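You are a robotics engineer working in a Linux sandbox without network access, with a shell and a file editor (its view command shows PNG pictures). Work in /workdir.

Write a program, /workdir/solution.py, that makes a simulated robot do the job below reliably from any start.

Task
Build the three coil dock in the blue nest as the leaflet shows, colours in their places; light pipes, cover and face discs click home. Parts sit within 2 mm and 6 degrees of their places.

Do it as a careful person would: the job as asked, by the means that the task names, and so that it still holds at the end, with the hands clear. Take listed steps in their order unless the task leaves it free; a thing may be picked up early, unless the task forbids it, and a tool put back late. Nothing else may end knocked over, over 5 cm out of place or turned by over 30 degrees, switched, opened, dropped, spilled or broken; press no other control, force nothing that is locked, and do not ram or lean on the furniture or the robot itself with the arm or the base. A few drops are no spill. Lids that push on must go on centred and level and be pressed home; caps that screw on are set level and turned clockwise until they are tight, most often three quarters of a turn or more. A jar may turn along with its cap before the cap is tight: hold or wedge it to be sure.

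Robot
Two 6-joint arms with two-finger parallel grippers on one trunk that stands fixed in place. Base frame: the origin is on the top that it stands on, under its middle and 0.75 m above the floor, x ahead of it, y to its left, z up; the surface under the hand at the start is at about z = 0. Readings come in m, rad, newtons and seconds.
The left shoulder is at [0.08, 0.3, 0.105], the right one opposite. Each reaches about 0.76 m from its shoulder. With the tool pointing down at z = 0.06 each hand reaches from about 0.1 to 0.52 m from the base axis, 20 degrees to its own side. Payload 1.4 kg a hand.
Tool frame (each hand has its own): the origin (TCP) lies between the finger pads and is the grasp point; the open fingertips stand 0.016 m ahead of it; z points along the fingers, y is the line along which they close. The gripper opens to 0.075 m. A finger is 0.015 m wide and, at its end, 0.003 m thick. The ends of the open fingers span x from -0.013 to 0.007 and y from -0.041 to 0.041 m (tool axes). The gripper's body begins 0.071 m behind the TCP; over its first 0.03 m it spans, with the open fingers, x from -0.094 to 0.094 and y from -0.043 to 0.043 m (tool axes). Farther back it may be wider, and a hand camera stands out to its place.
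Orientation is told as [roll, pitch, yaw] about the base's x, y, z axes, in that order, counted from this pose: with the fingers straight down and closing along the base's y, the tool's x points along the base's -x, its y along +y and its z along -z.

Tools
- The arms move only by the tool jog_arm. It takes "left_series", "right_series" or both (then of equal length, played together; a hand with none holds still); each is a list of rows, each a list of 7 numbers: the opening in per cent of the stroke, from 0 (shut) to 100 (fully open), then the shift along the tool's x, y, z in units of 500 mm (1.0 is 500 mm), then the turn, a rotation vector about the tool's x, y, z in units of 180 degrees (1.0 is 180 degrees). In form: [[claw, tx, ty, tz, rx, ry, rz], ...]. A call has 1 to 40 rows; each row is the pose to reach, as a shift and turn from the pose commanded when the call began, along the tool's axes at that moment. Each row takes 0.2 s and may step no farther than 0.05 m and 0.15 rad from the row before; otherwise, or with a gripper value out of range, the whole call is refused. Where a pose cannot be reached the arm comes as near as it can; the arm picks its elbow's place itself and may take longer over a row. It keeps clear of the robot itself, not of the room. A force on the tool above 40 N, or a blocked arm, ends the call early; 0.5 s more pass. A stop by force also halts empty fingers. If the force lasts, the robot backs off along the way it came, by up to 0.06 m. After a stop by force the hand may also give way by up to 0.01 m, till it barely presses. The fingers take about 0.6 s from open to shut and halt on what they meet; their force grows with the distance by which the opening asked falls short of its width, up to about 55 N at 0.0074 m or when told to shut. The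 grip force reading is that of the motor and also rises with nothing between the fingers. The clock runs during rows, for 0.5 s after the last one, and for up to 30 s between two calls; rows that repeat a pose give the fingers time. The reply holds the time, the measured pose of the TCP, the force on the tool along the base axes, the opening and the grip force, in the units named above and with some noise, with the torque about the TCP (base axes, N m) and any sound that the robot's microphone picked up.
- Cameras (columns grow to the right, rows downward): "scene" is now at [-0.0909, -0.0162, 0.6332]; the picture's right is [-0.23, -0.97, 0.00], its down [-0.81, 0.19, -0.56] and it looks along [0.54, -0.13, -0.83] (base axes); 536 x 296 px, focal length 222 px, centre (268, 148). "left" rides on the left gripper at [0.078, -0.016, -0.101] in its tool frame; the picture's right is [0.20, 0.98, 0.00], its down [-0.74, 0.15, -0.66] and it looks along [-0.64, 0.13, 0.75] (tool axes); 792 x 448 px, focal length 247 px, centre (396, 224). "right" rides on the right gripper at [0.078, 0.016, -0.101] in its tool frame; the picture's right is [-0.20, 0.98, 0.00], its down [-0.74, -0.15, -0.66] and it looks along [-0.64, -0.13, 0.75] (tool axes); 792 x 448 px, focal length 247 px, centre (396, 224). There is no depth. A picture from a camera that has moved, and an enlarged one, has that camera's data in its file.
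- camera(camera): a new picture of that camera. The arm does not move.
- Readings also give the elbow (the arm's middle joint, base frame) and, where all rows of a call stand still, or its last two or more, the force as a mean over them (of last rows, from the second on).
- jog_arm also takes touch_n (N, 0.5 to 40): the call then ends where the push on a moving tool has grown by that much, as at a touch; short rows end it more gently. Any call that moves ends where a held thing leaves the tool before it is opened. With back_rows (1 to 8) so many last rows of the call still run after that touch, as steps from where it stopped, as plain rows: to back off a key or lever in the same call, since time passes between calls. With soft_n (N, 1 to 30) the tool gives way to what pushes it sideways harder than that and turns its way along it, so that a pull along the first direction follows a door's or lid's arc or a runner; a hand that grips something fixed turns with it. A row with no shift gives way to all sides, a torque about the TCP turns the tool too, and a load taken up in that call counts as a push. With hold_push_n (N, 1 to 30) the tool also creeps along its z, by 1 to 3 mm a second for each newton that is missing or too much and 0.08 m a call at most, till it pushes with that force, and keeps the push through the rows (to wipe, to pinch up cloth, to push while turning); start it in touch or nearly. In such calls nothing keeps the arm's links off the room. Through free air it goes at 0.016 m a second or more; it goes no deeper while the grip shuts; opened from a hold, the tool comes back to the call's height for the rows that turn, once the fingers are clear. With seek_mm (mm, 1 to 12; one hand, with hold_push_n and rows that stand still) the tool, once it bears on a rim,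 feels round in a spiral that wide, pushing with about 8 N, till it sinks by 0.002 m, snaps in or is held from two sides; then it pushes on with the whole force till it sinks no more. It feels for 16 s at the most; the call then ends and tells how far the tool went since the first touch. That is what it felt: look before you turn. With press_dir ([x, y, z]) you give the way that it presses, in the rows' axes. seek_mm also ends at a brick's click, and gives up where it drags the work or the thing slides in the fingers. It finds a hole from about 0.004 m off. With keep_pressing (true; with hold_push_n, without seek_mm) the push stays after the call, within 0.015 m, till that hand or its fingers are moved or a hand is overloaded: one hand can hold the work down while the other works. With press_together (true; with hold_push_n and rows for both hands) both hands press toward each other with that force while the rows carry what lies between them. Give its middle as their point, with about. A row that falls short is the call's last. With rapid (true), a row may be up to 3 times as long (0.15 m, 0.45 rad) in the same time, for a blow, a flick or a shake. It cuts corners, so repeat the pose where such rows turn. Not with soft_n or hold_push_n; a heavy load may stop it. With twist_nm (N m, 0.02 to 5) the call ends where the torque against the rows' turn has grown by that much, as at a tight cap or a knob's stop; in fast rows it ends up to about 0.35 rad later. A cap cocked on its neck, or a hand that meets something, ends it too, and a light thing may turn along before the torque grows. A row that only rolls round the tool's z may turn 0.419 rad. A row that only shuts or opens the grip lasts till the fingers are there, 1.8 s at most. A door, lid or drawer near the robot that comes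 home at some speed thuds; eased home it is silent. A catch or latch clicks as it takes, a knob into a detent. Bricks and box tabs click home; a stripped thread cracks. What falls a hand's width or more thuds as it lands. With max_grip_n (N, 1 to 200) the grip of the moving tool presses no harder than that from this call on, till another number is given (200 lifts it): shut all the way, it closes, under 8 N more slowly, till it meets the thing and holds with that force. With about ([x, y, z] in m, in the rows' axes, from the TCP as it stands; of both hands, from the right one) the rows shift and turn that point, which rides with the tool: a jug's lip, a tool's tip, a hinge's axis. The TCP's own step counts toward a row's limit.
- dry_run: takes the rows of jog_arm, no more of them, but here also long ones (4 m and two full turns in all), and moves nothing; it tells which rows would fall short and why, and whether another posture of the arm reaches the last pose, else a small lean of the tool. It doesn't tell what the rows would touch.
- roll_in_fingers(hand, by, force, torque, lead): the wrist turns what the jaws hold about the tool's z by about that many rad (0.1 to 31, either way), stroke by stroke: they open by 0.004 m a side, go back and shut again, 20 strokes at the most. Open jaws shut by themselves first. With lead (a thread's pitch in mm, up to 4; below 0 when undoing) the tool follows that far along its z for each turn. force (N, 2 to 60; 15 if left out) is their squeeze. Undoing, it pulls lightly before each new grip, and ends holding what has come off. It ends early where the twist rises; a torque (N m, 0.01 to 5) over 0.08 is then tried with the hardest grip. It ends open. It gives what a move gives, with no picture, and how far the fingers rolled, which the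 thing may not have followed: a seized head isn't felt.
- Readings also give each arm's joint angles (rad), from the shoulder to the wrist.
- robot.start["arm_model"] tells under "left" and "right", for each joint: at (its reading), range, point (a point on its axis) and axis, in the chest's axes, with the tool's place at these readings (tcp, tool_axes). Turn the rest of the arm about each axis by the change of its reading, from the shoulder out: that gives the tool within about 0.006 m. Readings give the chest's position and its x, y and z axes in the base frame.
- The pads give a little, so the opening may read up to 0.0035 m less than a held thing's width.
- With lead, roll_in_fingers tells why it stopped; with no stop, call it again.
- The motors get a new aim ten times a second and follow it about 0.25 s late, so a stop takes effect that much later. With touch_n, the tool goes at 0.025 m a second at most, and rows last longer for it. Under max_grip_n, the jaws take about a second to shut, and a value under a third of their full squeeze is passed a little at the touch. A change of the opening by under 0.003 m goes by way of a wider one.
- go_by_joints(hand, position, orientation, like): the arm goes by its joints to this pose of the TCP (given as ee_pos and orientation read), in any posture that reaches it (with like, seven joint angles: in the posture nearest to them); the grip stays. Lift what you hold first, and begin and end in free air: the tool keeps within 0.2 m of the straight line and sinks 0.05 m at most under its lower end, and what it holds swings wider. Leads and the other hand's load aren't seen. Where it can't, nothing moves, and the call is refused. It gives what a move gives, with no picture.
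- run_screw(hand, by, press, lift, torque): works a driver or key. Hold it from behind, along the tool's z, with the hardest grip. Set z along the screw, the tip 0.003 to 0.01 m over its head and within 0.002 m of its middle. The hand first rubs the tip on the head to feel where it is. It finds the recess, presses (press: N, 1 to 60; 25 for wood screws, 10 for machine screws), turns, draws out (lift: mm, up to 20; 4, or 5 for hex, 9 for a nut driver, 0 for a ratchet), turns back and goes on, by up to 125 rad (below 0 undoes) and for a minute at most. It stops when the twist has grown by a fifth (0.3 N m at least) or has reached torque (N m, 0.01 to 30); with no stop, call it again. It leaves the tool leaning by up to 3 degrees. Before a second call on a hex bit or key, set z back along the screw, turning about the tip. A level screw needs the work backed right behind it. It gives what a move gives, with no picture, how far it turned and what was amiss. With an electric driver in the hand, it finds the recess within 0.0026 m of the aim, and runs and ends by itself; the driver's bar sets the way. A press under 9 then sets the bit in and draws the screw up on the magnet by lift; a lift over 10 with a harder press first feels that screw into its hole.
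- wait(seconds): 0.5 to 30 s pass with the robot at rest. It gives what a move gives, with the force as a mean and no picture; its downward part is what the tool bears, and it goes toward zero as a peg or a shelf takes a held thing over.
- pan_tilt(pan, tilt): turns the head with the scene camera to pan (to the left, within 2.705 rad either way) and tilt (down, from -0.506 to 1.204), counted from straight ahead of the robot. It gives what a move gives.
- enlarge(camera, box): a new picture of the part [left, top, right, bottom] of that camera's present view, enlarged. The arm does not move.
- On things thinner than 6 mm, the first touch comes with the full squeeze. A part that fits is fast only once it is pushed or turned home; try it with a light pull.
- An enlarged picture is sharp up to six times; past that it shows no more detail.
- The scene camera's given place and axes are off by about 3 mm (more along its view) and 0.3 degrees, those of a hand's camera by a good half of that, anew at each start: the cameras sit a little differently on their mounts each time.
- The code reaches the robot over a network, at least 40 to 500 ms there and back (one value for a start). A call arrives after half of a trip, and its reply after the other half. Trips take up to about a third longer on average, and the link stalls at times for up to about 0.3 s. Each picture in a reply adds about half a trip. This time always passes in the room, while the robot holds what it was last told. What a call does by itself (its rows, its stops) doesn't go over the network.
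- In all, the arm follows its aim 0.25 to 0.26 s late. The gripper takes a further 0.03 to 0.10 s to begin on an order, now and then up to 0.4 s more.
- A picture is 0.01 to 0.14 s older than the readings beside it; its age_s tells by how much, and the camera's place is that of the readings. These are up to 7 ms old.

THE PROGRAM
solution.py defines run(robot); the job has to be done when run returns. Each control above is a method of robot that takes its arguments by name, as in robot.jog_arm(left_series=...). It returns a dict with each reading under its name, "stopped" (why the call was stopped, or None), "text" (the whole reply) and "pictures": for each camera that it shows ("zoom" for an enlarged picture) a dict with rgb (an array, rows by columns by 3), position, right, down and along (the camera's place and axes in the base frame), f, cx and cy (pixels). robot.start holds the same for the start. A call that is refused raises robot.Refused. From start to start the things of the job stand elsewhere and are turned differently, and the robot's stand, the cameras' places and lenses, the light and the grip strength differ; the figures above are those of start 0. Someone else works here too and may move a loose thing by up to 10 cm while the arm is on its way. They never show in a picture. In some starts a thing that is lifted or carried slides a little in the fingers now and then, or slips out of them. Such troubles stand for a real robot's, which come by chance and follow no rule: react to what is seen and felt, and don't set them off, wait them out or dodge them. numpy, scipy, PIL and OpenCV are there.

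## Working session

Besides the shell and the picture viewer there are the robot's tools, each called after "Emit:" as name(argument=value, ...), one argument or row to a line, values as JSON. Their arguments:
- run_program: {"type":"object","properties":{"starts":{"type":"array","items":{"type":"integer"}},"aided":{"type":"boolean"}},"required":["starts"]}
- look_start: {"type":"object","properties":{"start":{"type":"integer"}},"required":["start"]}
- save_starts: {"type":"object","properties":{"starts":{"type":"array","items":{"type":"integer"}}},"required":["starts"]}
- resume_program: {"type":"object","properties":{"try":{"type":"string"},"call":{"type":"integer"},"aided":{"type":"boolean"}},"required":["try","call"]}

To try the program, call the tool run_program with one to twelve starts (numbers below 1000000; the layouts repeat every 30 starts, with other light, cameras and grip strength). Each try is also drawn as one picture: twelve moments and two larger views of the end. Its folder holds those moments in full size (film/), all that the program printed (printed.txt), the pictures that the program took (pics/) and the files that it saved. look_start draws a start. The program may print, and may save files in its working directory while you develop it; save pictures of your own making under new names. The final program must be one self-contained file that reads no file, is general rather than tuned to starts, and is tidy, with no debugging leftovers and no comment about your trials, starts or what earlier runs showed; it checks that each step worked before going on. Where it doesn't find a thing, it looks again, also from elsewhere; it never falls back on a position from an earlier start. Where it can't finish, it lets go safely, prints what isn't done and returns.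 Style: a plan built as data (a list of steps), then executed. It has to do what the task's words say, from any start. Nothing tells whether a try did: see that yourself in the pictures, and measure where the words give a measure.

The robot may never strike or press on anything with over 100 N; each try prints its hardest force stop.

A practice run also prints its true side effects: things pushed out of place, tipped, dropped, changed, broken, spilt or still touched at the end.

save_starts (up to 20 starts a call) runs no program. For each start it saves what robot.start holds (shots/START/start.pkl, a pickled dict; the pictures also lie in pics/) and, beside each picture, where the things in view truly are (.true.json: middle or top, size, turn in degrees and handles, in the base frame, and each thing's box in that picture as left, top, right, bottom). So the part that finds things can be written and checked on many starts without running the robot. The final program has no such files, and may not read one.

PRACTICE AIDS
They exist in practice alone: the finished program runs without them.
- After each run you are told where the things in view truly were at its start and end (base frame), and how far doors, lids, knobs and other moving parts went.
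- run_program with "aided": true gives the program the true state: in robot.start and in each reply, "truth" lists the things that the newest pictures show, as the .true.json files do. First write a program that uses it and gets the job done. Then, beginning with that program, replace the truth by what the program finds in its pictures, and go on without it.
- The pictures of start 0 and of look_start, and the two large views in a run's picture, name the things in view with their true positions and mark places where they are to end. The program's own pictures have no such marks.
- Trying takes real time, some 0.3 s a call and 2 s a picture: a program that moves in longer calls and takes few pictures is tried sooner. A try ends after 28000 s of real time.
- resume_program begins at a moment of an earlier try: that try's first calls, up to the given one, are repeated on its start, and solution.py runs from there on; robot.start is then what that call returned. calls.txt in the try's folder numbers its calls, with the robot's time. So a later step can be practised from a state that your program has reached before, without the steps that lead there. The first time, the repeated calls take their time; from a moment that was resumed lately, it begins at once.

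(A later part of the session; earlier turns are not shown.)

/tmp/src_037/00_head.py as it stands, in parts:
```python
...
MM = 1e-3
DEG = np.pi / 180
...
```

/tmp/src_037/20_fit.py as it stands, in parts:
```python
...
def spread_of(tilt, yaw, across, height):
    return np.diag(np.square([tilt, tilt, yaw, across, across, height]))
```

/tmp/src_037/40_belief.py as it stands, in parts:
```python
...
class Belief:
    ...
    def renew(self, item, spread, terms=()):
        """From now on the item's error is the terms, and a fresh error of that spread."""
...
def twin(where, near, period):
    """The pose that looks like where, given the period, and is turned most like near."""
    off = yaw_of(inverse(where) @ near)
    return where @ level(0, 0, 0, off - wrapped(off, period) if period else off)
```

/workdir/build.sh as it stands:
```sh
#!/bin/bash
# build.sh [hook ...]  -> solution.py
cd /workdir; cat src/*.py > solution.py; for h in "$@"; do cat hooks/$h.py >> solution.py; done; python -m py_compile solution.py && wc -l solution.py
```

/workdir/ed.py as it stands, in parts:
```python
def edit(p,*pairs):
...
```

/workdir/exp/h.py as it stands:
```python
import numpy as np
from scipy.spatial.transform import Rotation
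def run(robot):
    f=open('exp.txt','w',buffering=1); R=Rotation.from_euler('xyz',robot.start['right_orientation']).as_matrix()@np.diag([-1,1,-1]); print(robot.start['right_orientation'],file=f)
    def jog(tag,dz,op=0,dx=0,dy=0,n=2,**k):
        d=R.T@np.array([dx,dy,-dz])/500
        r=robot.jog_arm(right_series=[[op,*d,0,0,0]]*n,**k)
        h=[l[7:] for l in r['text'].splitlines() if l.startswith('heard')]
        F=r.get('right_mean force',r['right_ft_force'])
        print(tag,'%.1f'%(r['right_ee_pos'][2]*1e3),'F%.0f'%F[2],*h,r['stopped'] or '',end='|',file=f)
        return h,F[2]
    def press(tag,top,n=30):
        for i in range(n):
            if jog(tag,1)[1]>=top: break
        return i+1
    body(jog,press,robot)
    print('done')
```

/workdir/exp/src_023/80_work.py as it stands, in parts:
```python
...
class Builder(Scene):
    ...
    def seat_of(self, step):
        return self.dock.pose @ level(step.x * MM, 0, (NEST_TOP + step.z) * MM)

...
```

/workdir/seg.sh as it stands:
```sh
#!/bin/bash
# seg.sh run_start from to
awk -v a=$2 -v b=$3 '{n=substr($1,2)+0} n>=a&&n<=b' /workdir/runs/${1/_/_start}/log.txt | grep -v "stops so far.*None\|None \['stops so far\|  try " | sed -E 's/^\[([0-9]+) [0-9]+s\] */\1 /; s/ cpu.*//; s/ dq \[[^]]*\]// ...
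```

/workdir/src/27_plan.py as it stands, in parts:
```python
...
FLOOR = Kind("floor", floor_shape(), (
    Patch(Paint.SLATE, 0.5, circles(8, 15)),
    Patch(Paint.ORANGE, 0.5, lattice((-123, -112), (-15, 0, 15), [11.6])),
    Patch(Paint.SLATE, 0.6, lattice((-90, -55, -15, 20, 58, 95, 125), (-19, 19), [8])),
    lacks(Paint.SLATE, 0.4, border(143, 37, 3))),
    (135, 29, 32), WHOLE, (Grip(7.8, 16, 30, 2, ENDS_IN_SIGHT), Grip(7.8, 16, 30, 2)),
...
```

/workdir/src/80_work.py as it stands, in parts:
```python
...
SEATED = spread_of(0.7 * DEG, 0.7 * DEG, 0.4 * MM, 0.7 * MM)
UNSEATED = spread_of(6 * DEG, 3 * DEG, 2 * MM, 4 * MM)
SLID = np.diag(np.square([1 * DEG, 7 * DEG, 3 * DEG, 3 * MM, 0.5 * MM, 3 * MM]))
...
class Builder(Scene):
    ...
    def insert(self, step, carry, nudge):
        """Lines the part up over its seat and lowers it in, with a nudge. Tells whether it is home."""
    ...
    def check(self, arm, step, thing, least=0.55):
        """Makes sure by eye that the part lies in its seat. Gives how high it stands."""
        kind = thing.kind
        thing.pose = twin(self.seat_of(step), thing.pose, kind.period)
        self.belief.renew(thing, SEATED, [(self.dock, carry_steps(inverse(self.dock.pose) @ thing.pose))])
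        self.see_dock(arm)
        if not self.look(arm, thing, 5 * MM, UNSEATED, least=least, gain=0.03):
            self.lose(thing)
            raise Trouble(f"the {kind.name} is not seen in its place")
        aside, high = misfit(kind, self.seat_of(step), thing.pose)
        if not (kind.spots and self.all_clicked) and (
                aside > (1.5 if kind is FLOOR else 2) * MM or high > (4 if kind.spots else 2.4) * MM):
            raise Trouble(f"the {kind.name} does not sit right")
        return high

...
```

```bash
cd /workdir; python - <<'E'
import sys; sys.path.insert(0,'/workdir')
from ed import edit
edit('src/80_work.py',
('''UNSEATED = spread_of(''','''NESTED = spread_of(2 * DEG, 0.7 * DEG, 1.5 * MM, 1.5 * MM)
UNSEATED = spread_of('''),
('''        kind = thing.kind
        thing.pose = twin(self.seat_of(step), thing.pose, kind.period)
        self.belief.renew(thing, SEATED, [''','''        kind = thing.kind
        spread, limits = (NESTED, (1.5, 2.2)) if kind is FLOOR else (SEATED, (2, 4 if kind.spots else 2.4))
        thing.pose = twin(self.seat_of(step), thing.pose, kind.period)
        self.belief.renew(thing, spread, ['''),
('''        if not (kind.spots and self.all_clicked) and (
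                aside > (1.5 if kind is FLOOR else 2) * MM or high > (4 if kind.spots else 2.4) * MM):
''','''        if not (kind.spots and self.all_clicked) and (aside > limits[0] * MM or high > limits[1] * MM):
'''))
E
python sum.py 037 245 246 247 251 254 255 256 257 262 | cut -c1-120; ./seg.sh 037_255 290 400 130 | grep -v "nest OK\|HELD OK" | grep -B14 -A3 "False" | head -70
```

```text
== 245
   448 SETDOWN
   529 PRESS pink face disc 76 0
   538 PRINT All parts are fitted.
   538 END cpu 104
== 246
   191 SETDOWN
   499 SETDOWN
   550 !! jog_arm None ['heard: pop']
   553 PRESS grey face disc 2 0
   581 PRINT All parts are fitted.
   581 END cpu 116
== 247
   102 SETDOWN
   462 SETDOWN
   546 PRINT All parts are fitted.
   546 END cpu 101
== 251
   279 INSERT ferrite False  clicks 3/3 r(-4.7 -6.9 -0.3) t(1.1 -1.0 3.2)
   429 SETDOWN
   515 !! jog_arm None ['heard: pop']
   518 PRESS grey face disc 2 0
   553 PRINT All parts are fitted.
   553 END cpu 108
== 254
   222 !! jog_arm stopped in row 18 (right hand): the held thing left the tool; the commanded pose is now the measured o
   222 PRINT Trouble: the right arm was stopped: stopped in row 18 (right hand): the held thing left the tool; the comma
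   556 SETDOWN
   621 !! jog_arm stopped in row 34 (right hand): the held thing left the tool; the commanded pose is now the measured o
   621 PRINT Trouble: the right arm was stopped: stopped in row 34 (right hand): the held thing left the tool; the comma
   663 PRINT All parts are fitted.
   663 END cpu 140
== 255
   102 SETDOWN
   364 INSERT ferrite False  clicks 3/3 r(3.6 -5.3 0.2) t(0.3 0.4 4.1)
   372 INSERT ferrite False [-0.2  0.2] clicks 3/3 r(7.5 -7.4 0.5) t(-0.1 -0.1 5.5)
   372 PRINT Trouble: the ferrite does not go in.
   374 SETDOWN
   509 SETDOWN
   578 PRESS black face disc -72 0
   636 PRINT All parts are fitted.
   636 END cpu 112
== 256
   385 INSERT blue coil False  clicks 3/3 r(-0.3 0.0 0.0) t(-0.3 0.8 4.1)
   468 SETDOWN
   469 !! jog_arm stopped in row 13 (left hand): the held thing left the tool; the commanded pose is now the measured on
   469 PRINT Trouble: the left arm was stopped: stopped in row 13 (left hand): the held thing left the tool; the command
   489 SETDOWN
   538 SETDOWN
   618 PRINT All parts are fitted.
   618 END cpu 122
== 257
   214 PRINT Trouble: the heat sink is not where it was seen.
   296 SETDOWN
   594 PRINT All parts are fitted.
   594 END cpu 116
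== 262
   208 SETDOWN
   270 PRINT Trouble: the heat sink is not where it was seen.
   482 SETDOWN
   542 !! jog_arm None ['heard: pop']
   545 PRESS black face disc -72 0
   603 PRINT All parts are fitted.
   603 END cpu 118
344 move left n=54 at [ 242.3 -157.7 55.8] err [-0.2 1.4 0.8] F [ 1. -1. 0.] w 74.5
345 see#211 left ferrite OK 0.88 n=66 r(-0.5 -0.2 -0.0) t(-2.3 -0.3 7.4)
346 move left n=5 at [ 238.5 -159.6 43.4] err [-1.6 -1.9 1. ] F [0. 0. 0.] w 53.5
347 see#212 left ferrite OK 0.89 n=66 r(-0.0 -0.2 -0.1) t(-0.6 -0.6 1.0)
348 move left n=5 at [ 239.3 -157.2 30.8] err [-0.8 0.5 -0.8] F [ 0. -1. -1.] w 53.5
349 see#213 left ferrite OK 0.88 n=66 r(-0.0 -0.2 0.0) t(0.3 -0.1 0.6)
350 move left n=2 at [ 240.6 -157.1 30.6] err [ 0.6 0.6 -1.1] F [-0. -0. 0.] w 53.5
351 grip left 0.0 -> 42.5 N 16.4
352 move left n=9 at [ 239.9 -155.8 59. ] err [-1. 1.5 -0.4] F [ 2. -2. -0.] w 42.5
355 move left n=46 at [305.5 151.3 69.7] err [ 0.8 -0.3 1.1] F [-1. -0. 1.] w 42.5
357 move left n=5 at [304.4 150.7 58.4] err [-0.4 -0.8 0. ] F [0. 0. 0.] w 42.5
359 move left n=2 at [303.8 151.5 57. ] err [-1.1 0.1 -0.2] F [ 1. -2. 1.] w 42.5
361 move left n=2 at [305.1 151.4 57.6] err [ 0.3 -0. 0.4] F [-1. 1. -0.] w 42.5
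363 move left n=7 at [304.6 151.3 49.4] err [-0.2 -0.1 0.3] F [-1. 0. 0.] w 42.5
364 INSERT ferrite False clicks 3/3 r(3.6 -5.3 0.2) t(0.3 0.4 4.1)
365 move left n=4 at [305.1 149.6 57.7] err [ 0. -0.8 0.1] F [-1. 1. 0.] w 42.5
367 move left n=2 at [305.6 149.5 57.1] err [ 0.6 -0.6 0.5] F [0. 1. 0.] w 42.5
369 move left n=2 at [304.6 150.6 56.3] err [-0.3 0.4 -0.4] F [ 2. -1. 0.] w 42.5
371 move left n=7 at [304.4 150.5 50.7] err [-0.3 0.3 1.9] F [1. 0. 2.] w 42.3
372 INSERT ferrite False [-0.2 0.2] clicks 3/3 r(7.5 -7.4 0.5) t(-0.1 -0.1 5.5)
372 PRINT Trouble: the ferrite does not go in.
374 move left n=10 at [304.9 150.6 80.3] err [ 0.2 0.3 -0.3] F [-0. -0. -1.] w 42.3
374 SETDOWN
```

```bash
cd /workdir; ./build.sh log; rm -rf /tmp/src_039; cp -r src /tmp/src_039
```

```text
2494 solution.py
```

Emit:
run_program(
  starts=[240,242,243,259,260,261,264,265,268,269],
)

```text
start 240: the program ran to its end; ended at 989 s after 516 calls; force stops 0; side effects: none; picture: runs/039_start240/film.png
truly, at the start (base frame, m): dock floor middle [0.237, 0.04, 0.027], turned -170.0 degrees; green circuit board middle [0.335, 0.305, 0.018], turned -90.0 degrees; small fan middle [0.49, -0.266, 0.007], turned 81.0 degrees; finned heat sink middle [0.436, 0.02, 0.005], turned -46.0 degrees; ferrite disc middle [0.237, -0.255, 0.016], turned -90.0 degrees; blue rimmed coil middle [0.313, -0.33, 0.017], turned -90.0 degrees; finned heat sink middle [0.473, -0.457, 0.005], turned 108.0 degrees; ferrite disc middle [0.237, -0.33, 0.016], turned -90.0 degrees; yellow rimmed coil middle [0.313, -0.405, 0.017], turned -90.0 degrees; finned heat sink middle [0.405, -0.208, 0.005], turned 7.0 degrees; red rimmed coil middle [0.313, -0.255, 0.017], turned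 -90.0 degrees; light pipe middle [0.447, -0.066, 0.012], turned -143.0 degrees; white dock cover middle [0.444, 0.26, 0.017], turned -88.0 degrees; black face disc middle [0.27, -0.515, 0.005], turned -108.0 degrees; grey face disc middle [0.142, -0.109, 0.005], turned -3.0 degrees; pink face disc middle [0.171, -0.201, 0.005], turned 85.0 degrees
truly, at the end (base frame, m): dock floor middle [0.3, -0.02, 0.026], turned -90.0 degrees; green circuit board middle [0.299, -0.019, 0.026], turned -90.0 degrees; ferrite disc middle [0.299, -0.096, 0.035], turned 15.0 degrees; blue rimmed coil middle [0.299, 0.052, 0.038], turned -135.0 degrees; ferrite disc middle [0.299, -0.021, 0.035], turned 31.0 degrees; yellow rimmed coil middle [0.299, -0.022, 0.038], turned -16.0 degrees; ferrite disc middle [0.299, 0.052, 0.035], turned 90.0 degrees; red rimmed coil middle [0.3, -0.096, 0.038], turned -61.0 degrees; light pipe middle [0.299, -0.132, 0.036], turned 154.0 degrees; light pipe middle [0.3, 0.016, 0.036], turned -146.0 degrees; light pipe middle [0.299, -0.058, 0.036], turned -26.0 degrees; white dock cover middle [0.3, -0.02, 0.031], turned -90.0 degrees; black face disc middle [0.3, 0.052, 0.048], turned 27.0 degrees; grey face disc middle [0.3, -0.022, 0.048], turned 11.0 degrees; pink face disc middle [0.3, -0.096, 0.048], turned -170.0 degrees
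All parts are fitted.

start 242: the program ran to its end; ended at 1313 s after 679 calls; force stops 0; side effects: none; picture: runs/039_start242/film.png
truly, at the start (base frame, m): dock floor middle [0.189, 0.357, 0.027], turned 73.0 degrees; green circuit board middle [0.316, 0.407, 0.018], turned -91.0 degrees; small fan middle [0.518, -0.355, 0.007], turned -173.0 degrees; finned heat sink middle [0.522, -0.214, 0.005], turned -32.0 degrees; ferrite disc middle [0.237, -0.155, 0.016], turned -90.0 degrees; blue rimmed coil middle [0.313, -0.23, 0.017], turned -90.0 degrees; finned heat sink middle [0.471, 0.048, 0.005], turned 113.0 degrees; ferrite disc middle [0.237, -0.23, 0.016], turned -90.0 degrees; yellow rimmed coil middle [0.313, -0.305, 0.017], turned -90.0 degrees; finned heat sink middle [0.39, 0.108, 0.005], turned 7.0 degrees; ferrite disc middle [0.237, -0.305, 0.016], turned -90.0 degrees; red rimmed coil middle [0.313, -0.155, 0.017], turned -90.0 degrees; white dock cover middle [0.5, 0.494, 0.017], turned -91.0 degrees; black face disc middle [0.432, -0.08, 0.005], turned 21.0 degrees; grey face disc middle [0.151, -0.203, 0.005], turned 32.0 degrees; pink face disc middle [0.408, -0.462, 0.005], turned 160.0 degrees
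truly, at the end (base frame, m): dock floor middle [0.3, 0.08, 0.026], turned -90.0 degrees; green circuit board middle [0.3, 0.08, 0.026], turned -90.0 degrees; ferrite disc middle [0.3, 0.152, 0.035], turned -103.0 degrees; blue rimmed coil middle [0.3, 0.152, 0.038], turned -165.0 degrees; finned heat sink middle [0.3, 0.078, 0.029], turned -165.0 degrees; ferrite disc middle [0.3, 0.078, 0.035], turned 135.0 degrees; yellow rimmed coil middle [0.3, 0.078, 0.038], turned 75.0 degrees; ferrite disc middle [0.3, 0.004, 0.035], turned -13.0 degrees; red rimmed coil middle [0.3, 0.004, 0.038], turned -60.0 degrees; light pipe middle [0.3, 0.115, 0.036], turned 100.0 degrees; light pipe middle [0.3, 0.041, 0.036], turned -73.0 degrees; light pipe middle [0.299, -0.033, 0.036], turned -28.0 degrees; white dock cover middle [0.3, 0.08, 0.031], turned -90.0 degrees; black face disc middle [0.3, 0.152, 0.048], turned -139.0 degrees; grey face disc middle [0.3, 0.078, 0.048], turned 122.0 degrees; pink face disc middle [0.3, 0.004, 0.048], turned -109.0 degrees
Trouble: the right arm was stopped: stopped in row 11 (right hand): the held thing left the tool; the commanded pose is now the measured one.
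Trouble: the ferrite does not go in.
All parts are fitted.

start 243: the program ran to its end; ended at 1291 s after 685 calls; force stops 0; side effects: none; picture: runs/039_start243/film.png
truly, at the start (base frame, m): dock floor middle [0.225, 0.195, 0.026], turned 87.0 degrees; green circuit board middle [0.307, 0.457, 0.018], turned -89.0 degrees; small fan middle [0.417, -0.328, 0.007], turned 52.0 degrees; finned heat sink middle [0.415, 0.104, 0.005], turned 119.0 degrees; ferrite disc middle [0.237, -0.105, 0.016], turned -90.0 degrees; blue rimmed coil middle [0.313, -0.18, 0.017], turned -90.0 degrees; finned heat sink middle [0.069, -0.103, 0.005], turned 4.0 degrees; ferrite disc middle [0.237, -0.18, 0.016], turned -90.0 degrees; yellow rimmed coil middle [0.313, -0.255, 0.017], turned -90.0 degrees; finned heat sink middle [0.478, -0.363, 0.005], turned -1.0 degrees; ferrite disc middle [0.237, -0.255, 0.016], turned -90.0 degrees; red rimmed coil middle [0.313, -0.105, 0.017], turned -90.0 degrees; light pipe middle [0.412, -0.067, 0.012], turned -4.0 degrees; light pipe middle [0.416, 0.325, 0.012], turned -171.0 degrees; light pipe middle [0.404, 0.16, 0.012], turned 4.0 degrees; white dock cover middle [0.526, 0.517, 0.017], turned -103.0 degrees
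truly, at the end (base frame, m): dock floor middle [0.3, 0.13, 0.026], turned -90.0 degrees; green circuit board middle [0.3, 0.13, 0.026], turned -90.0 degrees; ferrite disc middle [0.299, 0.203, 0.035], turned 149.0 degrees; blue rimmed coil middle [0.3, 0.203, 0.038], turned 126.0 degrees; finned heat sink middle [0.3, 0.129, 0.029], turned -48.0 degrees; ferrite disc middle [0.3, 0.128, 0.035], turned -169.0 degrees; yellow rimmed coil middle [0.3, 0.128, 0.038], turned 74.0 degrees; ferrite disc middle [0.299, 0.054, 0.035], turned 76.0 degrees; red rimmed coil middle [0.3, 0.054, 0.038], turned 29.0 degrees; light pipe middle [0.299, 0.017, 0.036], turned 176.0 degrees; light pipe middle [0.3, 0.165, 0.036], turned 160.0 degrees; light pipe middle [0.3, 0.091, 0.036], turned -27.0 degrees; white dock cover middle [0.3, 0.13, 0.031], turned -90.0 degrees; black face disc middle [0.299, 0.202, 0.048], turned -110.0 degrees; grey face disc middle [0.3, 0.128, 0.048], turned 162.0 degrees; pink face disc middle [0.3, 0.054, 0.048], turned -138.0 degrees
Trouble: the floor does not sit right.
All parts are fitted.

start 259: the program ran to its end; ended at 993 s after 519 calls; force stops 0; side effects: none; picture: runs/039_start259/film.png
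truly, at the start (base frame, m): dock floor middle [0.147, 0.477, 0.024], turned -26.0 degrees; green circuit board middle [0.326, 0.558, 0.018], turned -91.0 degrees; small fan middle [0.232, 0.087, 0.007], turned 164.0 degrees; finned heat sink middle [0.415, 0.011, 0.005], turned 119.0 degrees; ferrite disc middle [0.237, -0.005, 0.016], turned -90.0 degrees; blue rimmed coil middle [0.313, -0.08, 0.017], turned -90.0 degrees; finned heat sink middle [0.197, 0.156, 0.005], turned 6.0 degrees; ferrite disc middle [0.237, -0.08, 0.016], turned -90.0 degrees; yellow rimmed coil middle [0.313, -0.155, 0.017], turned -90.0 degrees; finned heat sink middle [0.39, -0.22, 0.005], turned 127.0 degrees; ferrite disc middle [0.237, -0.155, 0.016], turned -90.0 degrees; red rimmed coil middle [0.313, -0.005, 0.017], turned -90.0 degrees; light pipe middle [0.468, 0.266, 0.012], turned 10.0 degrees; light pipe middle [0.594, -0.072, 0.012], turned -65.0 degrees; white dock cover middle [0.503, 0.687, 0.017], turned 120.0 degrees; black face disc middle [0.121, -0.051, 0.005], turned 71.0 degrees
truly, at the end (base frame, m): dock floor middle [0.3, 0.23, 0.026], turned -90.0 degrees; green circuit board middle [0.3, 0.229, 0.026], turned -90.0 degrees; small fan middle [0.301, 0.343, 0.03], turned 179.0 degrees; blue rimmed coil middle [0.3, 0.301, 0.038], turned 133.0 degrees; ferrite disc middle [0.299, 0.228, 0.035], turned 14.0 degrees; yellow rimmed coil middle [0.3, 0.228, 0.038], turned 56.0 degrees; ferrite disc middle [0.299, 0.154, 0.035], turned 161.0 degrees; red rimmed coil middle [0.299, 0.154, 0.038], turned -75.0 degrees; light pipe middle [0.3, 0.264, 0.036], turned 100.0 degrees; light pipe middle [0.299, 0.19, 0.036], turned -62.0 degrees; white dock cover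 middle [0.495, 0.682, 0.017], turned 120.0 degrees; black face disc middle [0.121, -0.051, 0.005], turned 71.0 degrees; grey face disc middle [0.44, 0.164, 0.005], turned 4.0 degrees; pink face disc middle [0.288, -0.276, 0.005], turned 53.0 degrees
Trouble: the left arm was stopped: stopped in row 9 (left hand): the held thing left the tool; the commanded pose is now the measured one.
Trouble: no cover lay where an arm could take it.
Trouble: no cover lay where an arm could take it.
Trouble: no cover lay where an arm could take it.
Trouble: no cover lay where an arm could take it.
Trouble: no cover lay where an arm could take it.
Trouble: no cover lay where an arm could take it.
Trouble: no cover lay where an arm could take it.
Stopped: gave up after 8 attempts.
Not fitted: cover, black face disc, grey face disc, pink face disc.

start 260: the program ran to its end; ended at 1022 s after 517 calls; force stops 0; side effects: none; picture: runs/039_start260/film.png
truly, at the start (base frame, m): dock floor middle [0.17, 0.138, 0.016], turned -83.0 degrees; green circuit board middle [0.335, 0.255, 0.018], turned -90.0 degrees; small fan middle [0.508, -0.383, 0.007], turned -130.0 degrees; finned heat sink middle [0.389, -0.537, 0.005], turned 168.0 degrees; ferrite disc middle [0.237, -0.305, 0.016], turned -90.0 degrees; blue rimmed coil middle [0.313, -0.38, 0.017], turned -90.0 degrees; finned heat sink middle [0.178, -0.171, 0.005], turned 132.0 degrees; ferrite disc middle [0.237, -0.38, 0.016], turned -90.0 degrees; yellow rimmed coil middle [0.313, -0.455, 0.017], turned -90.0 degrees; finned heat sink middle [0.523, -0.298, 0.005], turned 124.0 degrees; red rimmed coil middle [0.313, -0.305, 0.017], turned -90.0 degrees; light pipe middle [0.416, -0.028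, 0.012], turned -27.0 degrees; light pipe middle [0.389, -0.147, 0.012], turned 130.0 degrees; light pipe middle [0.466, -0.373, 0.012], turned -119.0 degrees; white dock cover middle [0.526, 0.318, 0.017], turned 50.0 degrees; black face disc middle [0.23, -0.582, 0.005], turned -164.0 degrees
truly, at the end (base frame, m): dock floor middle [0.3, -0.07, 0.026], turned -90.0 degrees; green circuit board middle [0.3, -0.07, 0.026], turned -90.0 degrees; ferrite disc middle [0.301, -0.146, 0.035], turned 30.0 degrees; blue rimmed coil middle [0.301, 0.002, 0.038], turned 46.0 degrees; ferrite disc middle [0.301, -0.072, 0.035], turned 46.0 degrees; yellow rimmed coil middle [0.301, -0.072, 0.038], turned -14.0 degrees; ferrite disc middle [0.301, 0.002, 0.035], turned 64.0 degrees; red rimmed coil middle [0.301, -0.146, 0.038], turned -60.0 degrees; light pipe middle [0.3, -0.183, 0.036], turned -145.0 degrees; light pipe middle [0.301, -0.035, 0.036], turned 145.0 degrees; light pipe middle [0.3, -0.109, 0.036], turned 32.0 degrees; white dock cover middle [0.3, -0.07, 0.031], turned -90.0 degrees; black face disc middle [0.301, 0.002, 0.048], turned -44.0 degrees; grey face disc middle [0.3, -0.072, 0.048], turned -24.0 degrees; pink face disc middle [0.3, -0.146, 0.048], turned 162.0 degrees
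All parts are fitted.

start 261: the program ran to its end; ended at 1201 s after 558 calls; force stops 0; side effects: none; picture: runs/039_start261/film.png
truly, at the start (base frame, m): dock floor middle [0.203, 0.147, 0.025], turned 4.0 degrees; green circuit board middle [0.335, 0.355, 0.018], turned -90.0 degrees; small fan middle [0.158, -0.271, 0.007], turned -121.0 degrees; finned heat sink middle [0.122, 0.049, 0.005], turned 75.0 degrees; ferrite disc middle [0.237, -0.205, 0.016], turned -90.0 degrees; blue rimmed coil middle [0.313, -0.28, 0.017], turned -90.0 degrees; finned heat sink middle [0.469, -0.076, 0.005], turned 131.0 degrees; ferrite disc middle [0.237, -0.28, 0.016], turned -90.0 degrees; yellow rimmed coil middle [0.313, -0.355, 0.017], turned -90.0 degrees; finned heat sink middle [0.478, -0.487, 0.005], turned -164.0 degrees; ferrite disc middle [0.237, -0.355, 0.016], turned -90.0 degrees; red rimmed coil middle [0.313, -0.205, 0.017], turned -90.0 degrees; light pipe middle [0.399, 0.114, 0.012], turned 154.0 degrees; light pipe middle [0.484, 0.012, 0.012], turned -92.0 degrees; white dock cover middle [0.475, 0.461, 0.017], turned 81.0 degrees; black face disc middle [0.166, -0.193, 0.005], turned 86.0 degrees
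truly, at the end (base frame, m): dock floor middle [0.3, 0.03, 0.026], turned -90.0 degrees; green circuit board middle [0.3, 0.03, 0.026], turned -90.0 degrees; ferrite disc middle [0.3, -0.046, 0.035], turned -13.0 degrees; blue rimmed coil middle [0.301, 0.102, 0.038], turned -156.0 degrees; ferrite disc middle [0.301, 0.028, 0.035], turned 75.0 degrees; yellow rimmed coil middle [0.301, 0.028, 0.038], turned -14.0 degrees; ferrite disc middle [0.301, 0.102, 0.035], turned -96.0 degrees; red rimmed coil middle [0.301, -0.046, 0.038], turned -62.0 degrees; light pipe middle [0.3, 0.065, 0.036], turned 114.0 degrees; light pipe middle [0.3, -0.009, 0.036], turned -145.0 degrees; light pipe middle [0.301, -0.083, 0.036], turned -107.0 degrees; white dock cover middle [0.3, 0.03, 0.031], turned -90.0 degrees; black face disc middle [0.3, 0.102, 0.048], turned -33.0 degrees; grey face disc middle [0.3, 0.028, 0.048], turned -68.0 degrees; pink face disc middle [0.3, -0.046, 0.048], turned -9.0 degrees
All parts are fitted.

start 264: the program ran to its end; ended at 1530 s after 692 calls; force stops 0; side effects: none; picture: runs/039_start264/film.png
truly, at the start (base frame, m): dock floor middle [0.16, 0.552, 0.024], turned 125.0 degrees; green circuit board middle [0.335, 0.555, 0.018], turned -90.0 degrees; small fan middle [0.457, -0.204, 0.007], turned -91.0 degrees; finned heat sink middle [0.095, 0.056, 0.005], turned -83.0 degrees; ferrite disc middle [0.237, -0.005, 0.016], turned -90.0 degrees; blue rimmed coil middle [0.313, -0.08, 0.017], turned -90.0 degrees; finned heat sink middle [0.451, 0.248, 0.005], turned 129.0 degrees; ferrite disc middle [0.237, -0.08, 0.016], turned -90.0 degrees; yellow rimmed coil middle [0.313, -0.155, 0.017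], turned -90.0 degrees; finned heat sink middle [0.462, -0.119, 0.005], turned 51.0 degrees; ferrite disc middle [0.237, -0.155, 0.016], turned -90.0 degrees; red rimmed coil middle [0.313, -0.005, 0.017], turned -90.0 degrees; light pipe middle [0.389, 0.259, 0.012], turned 28.0 degrees; white dock cover middle [0.439, 0.438, 0.017], turned 82.0 degrees; black face disc middle [0.485, 0.004, 0.005], turned -178.0 degrees; grey face disc middle [0.354, -0.291, 0.005], turned 105.0 degrees
truly, at the end (base frame, m): dock floor middle [0.3, 0.23, 0.026], turned -90.0 degrees; green circuit board middle [0.3, 0.23, 0.026], turned -90.0 degrees; ferrite disc middle [0.3, 0.302, 0.035], turned 49.0 degrees; blue rimmed coil middle [0.301, 0.302, 0.038], turned 132.0 degrees; ferrite disc middle [0.3, 0.154, 0.035], turned -168.0 degrees; yellow rimmed coil middle [0.3, 0.228, 0.038], turned -165.0 degrees; ferrite disc middle [0.3, 0.229, 0.035], turned 134.0 degrees; red rimmed coil middle [0.3, 0.154, 0.038], turned -69.0 degrees; light pipe middle [0.3, 0.191, 0.036], turned 21.0 degrees; light pipe middle [0.3, 0.265, 0.036], turned 12.0 degrees; light pipe middle [0.3, 0.117, 0.036], turned -30.0 degrees; white dock cover middle [0.3, 0.23, 0.031], turned -90.0 degrees; black face disc middle [0.3, 0.302, 0.048], turned 63.0 degrees; grey face disc middle [0.3, 0.228, 0.048], turned 104.0 degrees; pink face disc middle [0.3, 0.154, 0.048], turned 90.0 degrees
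Trouble: the left arm was stopped: stopped in row 11 (left hand): the held thing left the tool; the commanded pose is now the measured one.
Trouble: the fingers do not get down beside the ferrite.
All parts are fitted.

start 265: the program ran to its end; ended at 1069 s after 553 calls; force stops 0; side effects: none; picture: runs/039_start265/film.png
truly, at the start (base frame, m): dock floor middle [0.149, 0.027, 0.016], turned -95.0 degrees; green circuit board middle [0.335, 0.155, 0.018], turned -90.0 degrees; small fan middle [0.147, -0.417, 0.007], turned 0.0 degrees; finned heat sink middle [0.216, -0.229, 0.005], turned 84.0 degrees; ferrite disc middle [0.237, -0.405, 0.016], turned -90.0 degrees; blue rimmed coil middle [0.313, -0.48, 0.017], turned -90.0 degrees; finned heat sink middle [0.186, -0.32, 0.005], turned 87.0 degrees; ferrite disc middle [0.237, -0.48, 0.016], turned -90.0 degrees; yellow rimmed coil middle [0.313, -0.555, 0.017], turned -90.0 degrees; finned heat sink middle [0.417, -0.426, 0.005], turned -37.0 degrees; ferrite disc middle [0.237, -0.555, 0.016], turned -90.0 degrees; red rimmed coil middle [0.313, -0.405, 0.017], turned -90.0 degrees; light pipe middle [0.487, -0.249, 0.012], turned -112.0 degrees; white dock cover middle [0.554, 0.18, 0.017], turned -3.0 degrees; black face disc middle [0.367, -0.616, 0.005], turned 180.0 degrees; grey face disc middle [0.418, -0.344, 0.005], turned 179.0 degrees
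truly, at the end (base frame, m): dock floor middle [0.3, -0.17, 0.026], turned -90.0 degrees; green circuit board middle [0.3, -0.17, 0.026], turned -90.0 degrees; small fan middle [0.3, -0.056, 0.03], turned 0.0 degrees; finned heat sink middle [0.3, -0.098, 0.029], turned 163.0 degrees; blue rimmed coil middle [0.299, -0.098, 0.038], turned -1.0 degrees; ferrite disc middle [0.299, -0.098, 0.035], turned 30.0 degrees; yellow rimmed coil middle [0.299, -0.172, 0.038], turned -15.0 degrees; finned heat sink middle [0.299, -0.173, 0.029], turned -9.0 degrees; ferrite disc middle [0.299, -0.173, 0.035], turned 27.0 degrees; light pipe middle [0.3, -0.135, 0.036], turned 40.0 degrees; light pipe middle [0.3, -0.283, 0.036], turned 143.0 degrees; light pipe middle [0.3, -0.209, 0.036], turned 83.0 degrees; white dock cover middle [0.3, -0.17, 0.031], turned -90.0 degrees; black face disc middle [0.3, -0.098, 0.048], turned -151.0 degrees; grey face disc middle [0.3, -0.172, 0.048], turned -91.0 degrees; pink face disc middle [0.3, -0.246, 0.048], turned -176.0 degrees
All parts are fitted.

start 268: the program ran to its end; ended at 1257 s after 624 calls; force stops 0; side effects: none; picture: runs/039_start268/film.png
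truly, at the start (base frame, m): dock floor middle [0.227, 0.107, 0.026], turned -37.0 degrees; green circuit board middle [0.335, 0.355, 0.018], turned -90.0 degrees; small fan middle [0.502, -0.39, 0.007], turned 4.0 degrees; finned heat sink middle [0.197, -0.105, 0.005], turned 153.0 degrees; ferrite disc middle [0.237, -0.205, 0.016], turned -90.0 degrees; blue rimmed coil middle [0.313, -0.28, 0.017], turned -90.0 degrees; finned heat sink middle [0.398, -0.022, 0.005], turned -170.0 degrees; ferrite disc middle [0.237, -0.28, 0.016], turned -90.0 degrees; yellow rimmed coil middle [0.313, -0.355, 0.017], turned -90.0 degrees; finned heat sink middle [0.381, -0.423, 0.005], turned -168.0 degrees; ferrite disc middle [0.237, -0.355, 0.016], turned -90.0 degrees; red rimmed coil middle [0.313, -0.205, 0.017], turned -90.0 degrees; light pipe middle [0.45, -0.127, 0.012], turned -78.0 degrees; light pipe middle [0.458, 0.209, 0.012], turned 56.0 degrees; light pipe middle [0.394, 0.116, 0.012], turned -24.0 degrees; white dock cover middle [0.439, 0.39, 0.017], turned -84.0 degrees
truly, at the end (base frame, m): dock floor middle [0.3, 0.03, 0.026], turned -90.0 degrees; green circuit board middle [0.3, 0.03, 0.026], turned -90.0 degrees; blue rimmed coil middle [0.3, 0.102, 0.038], turned -150.0 degrees; ferrite disc middle [0.301, 0.028, 0.035], turned 75.0 degrees; yellow rimmed coil middle [0.301, 0.028, 0.038], turned -14.0 degrees; ferrite disc middle [0.301, -0.046, 0.035], turned 45.0 degrees; red rimmed coil middle [0.301, -0.046, 0.038], turned -62.0 degrees; light pipe middle [0.3, -0.083, 0.036], turned -153.0 degrees; light pipe middle [0.3, -0.009, 0.036], turned 26.0 degrees; light pipe middle [0.3, 0.065, 0.036], turned -127.0 degrees; white dock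 cover middle [0.3, 0.03, 0.031], turned -90.0 degrees; black face disc middle [0.3, 0.102, 0.048], turned 37.0 degrees; grey face disc middle [0.3, 0.028, 0.048], turned -23.0 degrees; pink face disc middle [0.3, -0.046, 0.048], turned -9.0 degrees
Trouble: the pink face disc has moved.
All parts are fitted.

start 269: the program ran to its end; ended at 1271 s after 619 calls; force stops 0; side effects: none; picture: runs/039_start269/film.png
truly, at the start (base frame, m): dock floor middle [0.155, 0.144, 0.023], turned -7.0 degrees; green circuit board middle [0.335, 0.355, 0.018], turned -90.0 degrees; small fan middle [0.459, -0.438, 0.007], turned 38.0 degrees; finned heat sink middle [0.225, -0.082, 0.005], turned 50.0 degrees; ferrite disc middle [0.237, -0.205, 0.016], turned -90.0 degrees; blue rimmed coil middle [0.313, -0.28, 0.017], turned -90.0 degrees; finned heat sink middle [0.409, -0.502, 0.005], turned 70.0 degrees; ferrite disc middle [0.237, -0.281, 0.016], turned -91.0 degrees; yellow rimmed coil middle [0.313, -0.355, 0.017], turned -90.0 degrees; finned heat sink middle [0.433, -0.067, 0.005], turned -54.0 degrees; ferrite disc middle [0.237, -0.355, 0.016], turned -90.0 degrees; red rimmed coil middle [0.313, -0.205, 0.017], turned -90.0 degrees; light pipe middle [0.408, 0.203, 0.012], turned -125.0 degrees; light pipe middle [0.397, 0.169, 0.012], turned 112.0 degrees; light pipe middle [0.482, -0.172, 0.012], turned -166.0 degrees; white dock cover middle [0.426, 0.401, 0.017], turned -90.0 degrees
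truly, at the end (base frame, m): dock floor middle [0.3, 0.03, 0.026], turned -90.0 degrees; green circuit board middle [0.299, 0.03, 0.026], turned -90.0 degrees; ferrite disc middle [0.299, 0.028, 0.035], turned 59.0 degrees; blue rimmed coil middle [0.3, 0.102, 0.038], turned -135.0 degrees; ferrite disc middle [0.299, -0.046, 0.035], turned -83.0 degrees; yellow rimmed coil middle [0.3, 0.028, 0.038], turned -15.0 degrees; ferrite disc middle [0.299, 0.102, 0.035], turned -74.0 degrees; red rimmed coil middle [0.299, -0.046, 0.038], turned -60.0 degrees; light pipe middle [0.299, 0.065, 0.036], turned -155.0 degrees; light pipe middle [0.3, -0.009, 0.036], turned 158.0 degrees; light pipe middle [0.3, -0.083, 0.036], turned -31.0 degrees; white dock cover middle [0.3, 0.03, 0.031], turned -90.0 degrees; black face disc middle [0.3, 0.102, 0.048], turned 117.0 degrees; grey face disc middle [0.3, 0.028, 0.048], turned -119.0 degrees; pink face disc middle [0.299, -0.046, 0.048], turned 171.0 degrees
Trouble: the left arm was stopped: stopped in row 8 (left hand): the held thing left the tool; the commanded pose is now the measured one.
All parts are fitted.
```

```bash
cd /workdir; ./seg.sh 039_259 455 520 150 | grep -v "nest OK" | tail -48; ls runs/039_start259/*.pkl | tr '\n' ' '
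```

```text
473 move left n=5 at [495.4 667.4 54.6] err [2.2 1.3 1.5] F [ 0. -0. 0.] w 41.0
474 see#284 left cover OK 0.92 n=401 r(0.0 -0.1 0.1) t(0.2 -0.2 0.0)
475 move left n=5 at [500.5 671.1 42.8] err [1.7 1.3 1. ] F [5. 3. 1.] w 40.7
476 see#285 left cover OK 0.91 n=395 r(-0.2 -0.1 0.0) t(-0.0 -0.8 1.6)
477 move left n=2 at [499.5 670.2 42.8] err [0.5 0.4 1. ] F [-2. -2. -2.] w 38.7
478 grip left 0.0 -> 27.4 N 32.8
479 !! jog_arm stopped in row 9 (left hand): the held thing left the tool; the commanded pose is now the measured one ['stopped in row 9 (left hand): 
479 PRINT Trouble: the left arm was stopped: stopped in row 9 (left hand): the held thing left the tool; the commanded pose is now the measured one.
481 grip left 33.6 -> 34.0 N 0.0
482 move left n=10 at [473.6 654.1 93.3] err [-0.7 0.4 0.4] F [2. 1. 0.] w 34.0
484 move left n=21 at [404.9 620.9 117.9] err [-1.1 1.4 2.2] F [1. 1. 1.] w 34.0
489 SCAN 4 left 5
489 see#286 left nest FAIL 0.00 n=0 r(0.0 0.0 0.0) t(0.0 0.0 0.0)
489 see#287 left cover OK 0.91 n=416 r(8.3 5.3 -5.1) t(-16.8 112.6 7.2)
489 SURVEYED missing []
489 things [('leaflet', 0.52, 0.28), ('nest', 0.3, 0.24), ('pink fa', 0.3, -0.27), ('black f', 0.13, -0.05), ('grey fa', 0.44, 0.18), ('cover', 0.5, 0
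490 move left n=9 at [436.6 659.2 68. ] err [-0.1 0.4 2.7] F [-2. -2. -0.] w 34.0
491 see#288 left cover OK 0.91 n=108 r(0.0 0.1 -0.3) t(-0.4 -10.0 3.9)
491 PRINT Trouble: no cover lay where an arm could take it.
493 move left n=10 at [424.9 644.3 88.7] err [-0.4 -1.6 -0.6] F [2. 1. 0.] w 34.0
494 move left n=4 at [431.5 654.2 71.2] err [-0.5 0.1 2.1] F [-1. -2. -1.] w 34.0
495 see#289 left cover OK 0.91 n=108 r(0.1 0.0 0.0) t(-0.8 0.9 0.9)
495 PRINT Trouble: no cover lay where an arm could take it.
497 move left n=10 at [418.5 641.2 95.8] err [-0.9 -1. 0.3] F [1. 1. 1.] w 34.0
498 move left n=5 at [431.8 656.4 71.8] err [-0.3 1.6 2.9] F [-0. 0. 0.] w 34.0
499 see#290 left cover OK 0.91 n=108 r(0.1 0.0 0.1) t(-0.9 -0.4 1.0)
499 PRINT Trouble: no cover lay where an arm could take it.
501 move left n=10 at [418.4 642.3 94.7] err [-1.1 -1.5 -0.4] F [1. 1. 0.] w 34.0
502 move left n=5 at [430.7 655.8 69.2] err [-1. 0.6 0.3] F [-2. -2. -1.] w 34.0
503 see#291 left cover OK 0.91 n=108 r(0.2 0.1 0.1) t(-0.9 -2.1 2.4)
503 PRINT Trouble: no cover lay where an arm could take it.
505 move left n=10 at [418.8 642.4 91.6] err [ 0. -1. -0.5] F [1. 2. 1.] w 34.0
506 move left n=5 at [430.5 656.7 70.4] err [-0.6 1.7 1.1] F [-1. -2. 1.] w 34.0
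507 see#292 left cover OK 0.91 n=108 r(0.1 0.0 0.0) t(-0.5 0.5 1.1)
507 PRINT Trouble: no cover lay where an arm could take it.
509 move left n=10 at [417.1 644.7 93.9] err [-0.9 0.2 -0.5] F [ 1. 1. -0.] w 34.0
510 move left n=5 at [431.7 655.6 69. ] err [ 0.7 0.2 -0.2] F [-3. -1. -0.] w 34.0
511 see#293 left cover OK 0.91 n=108 r(0.1 0.0 0.1) t(-0.9 -0.5 1.2)
511 PRINT Trouble: no cover lay where an arm could take it.
513 move left n=10 at [420.3 643.1 92.6] err [ 0.4 -0.3 -0.4] F [2. 1. 0.] w 34.0
514 move left n=5 at [430.6 657.2 70. ] err [-0.2 1.6 0.7] F [-0. -0. 1.] w 34.0
515 see#294 left cover OK 0.91 n=108 r(0.1 0.0 0.1) t(-0.8 -0.7 1.5)
515 PRINT Trouble: no cover lay where an arm could take it.
515 PRINT Stopped: gave up after 8 attempts.
517 move left n=10 at [418.4 644.7 92.3] err [-0.1 -0.1 -1.1] F [ 1. 1. -0.] w 34.0
519 move left n=44 at [288.9 256.1 537.5] err [-5. -0.6 2.3] F [-0. -1. 0.] w 34.0
519 PRINT Not fitted: cover, black face disc, grey face disc, pink face disc.
519 END
runs/039_start259/scan1.pkl runs/039_start259/scan2.pkl runs/039_start259/scan3.pkl runs/039_start259/scan4.pkl runs/039_start259/state479.pkl runs/039_start259/state491.pkl runs/039_start259/state495.pkl runs/039_start259/state499.pkl runs/039_start259/state503.pkl runs/039_start259/state507.pkl runs/039_start259/state511.pkl runs/039_start259/state515.pkl 
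```

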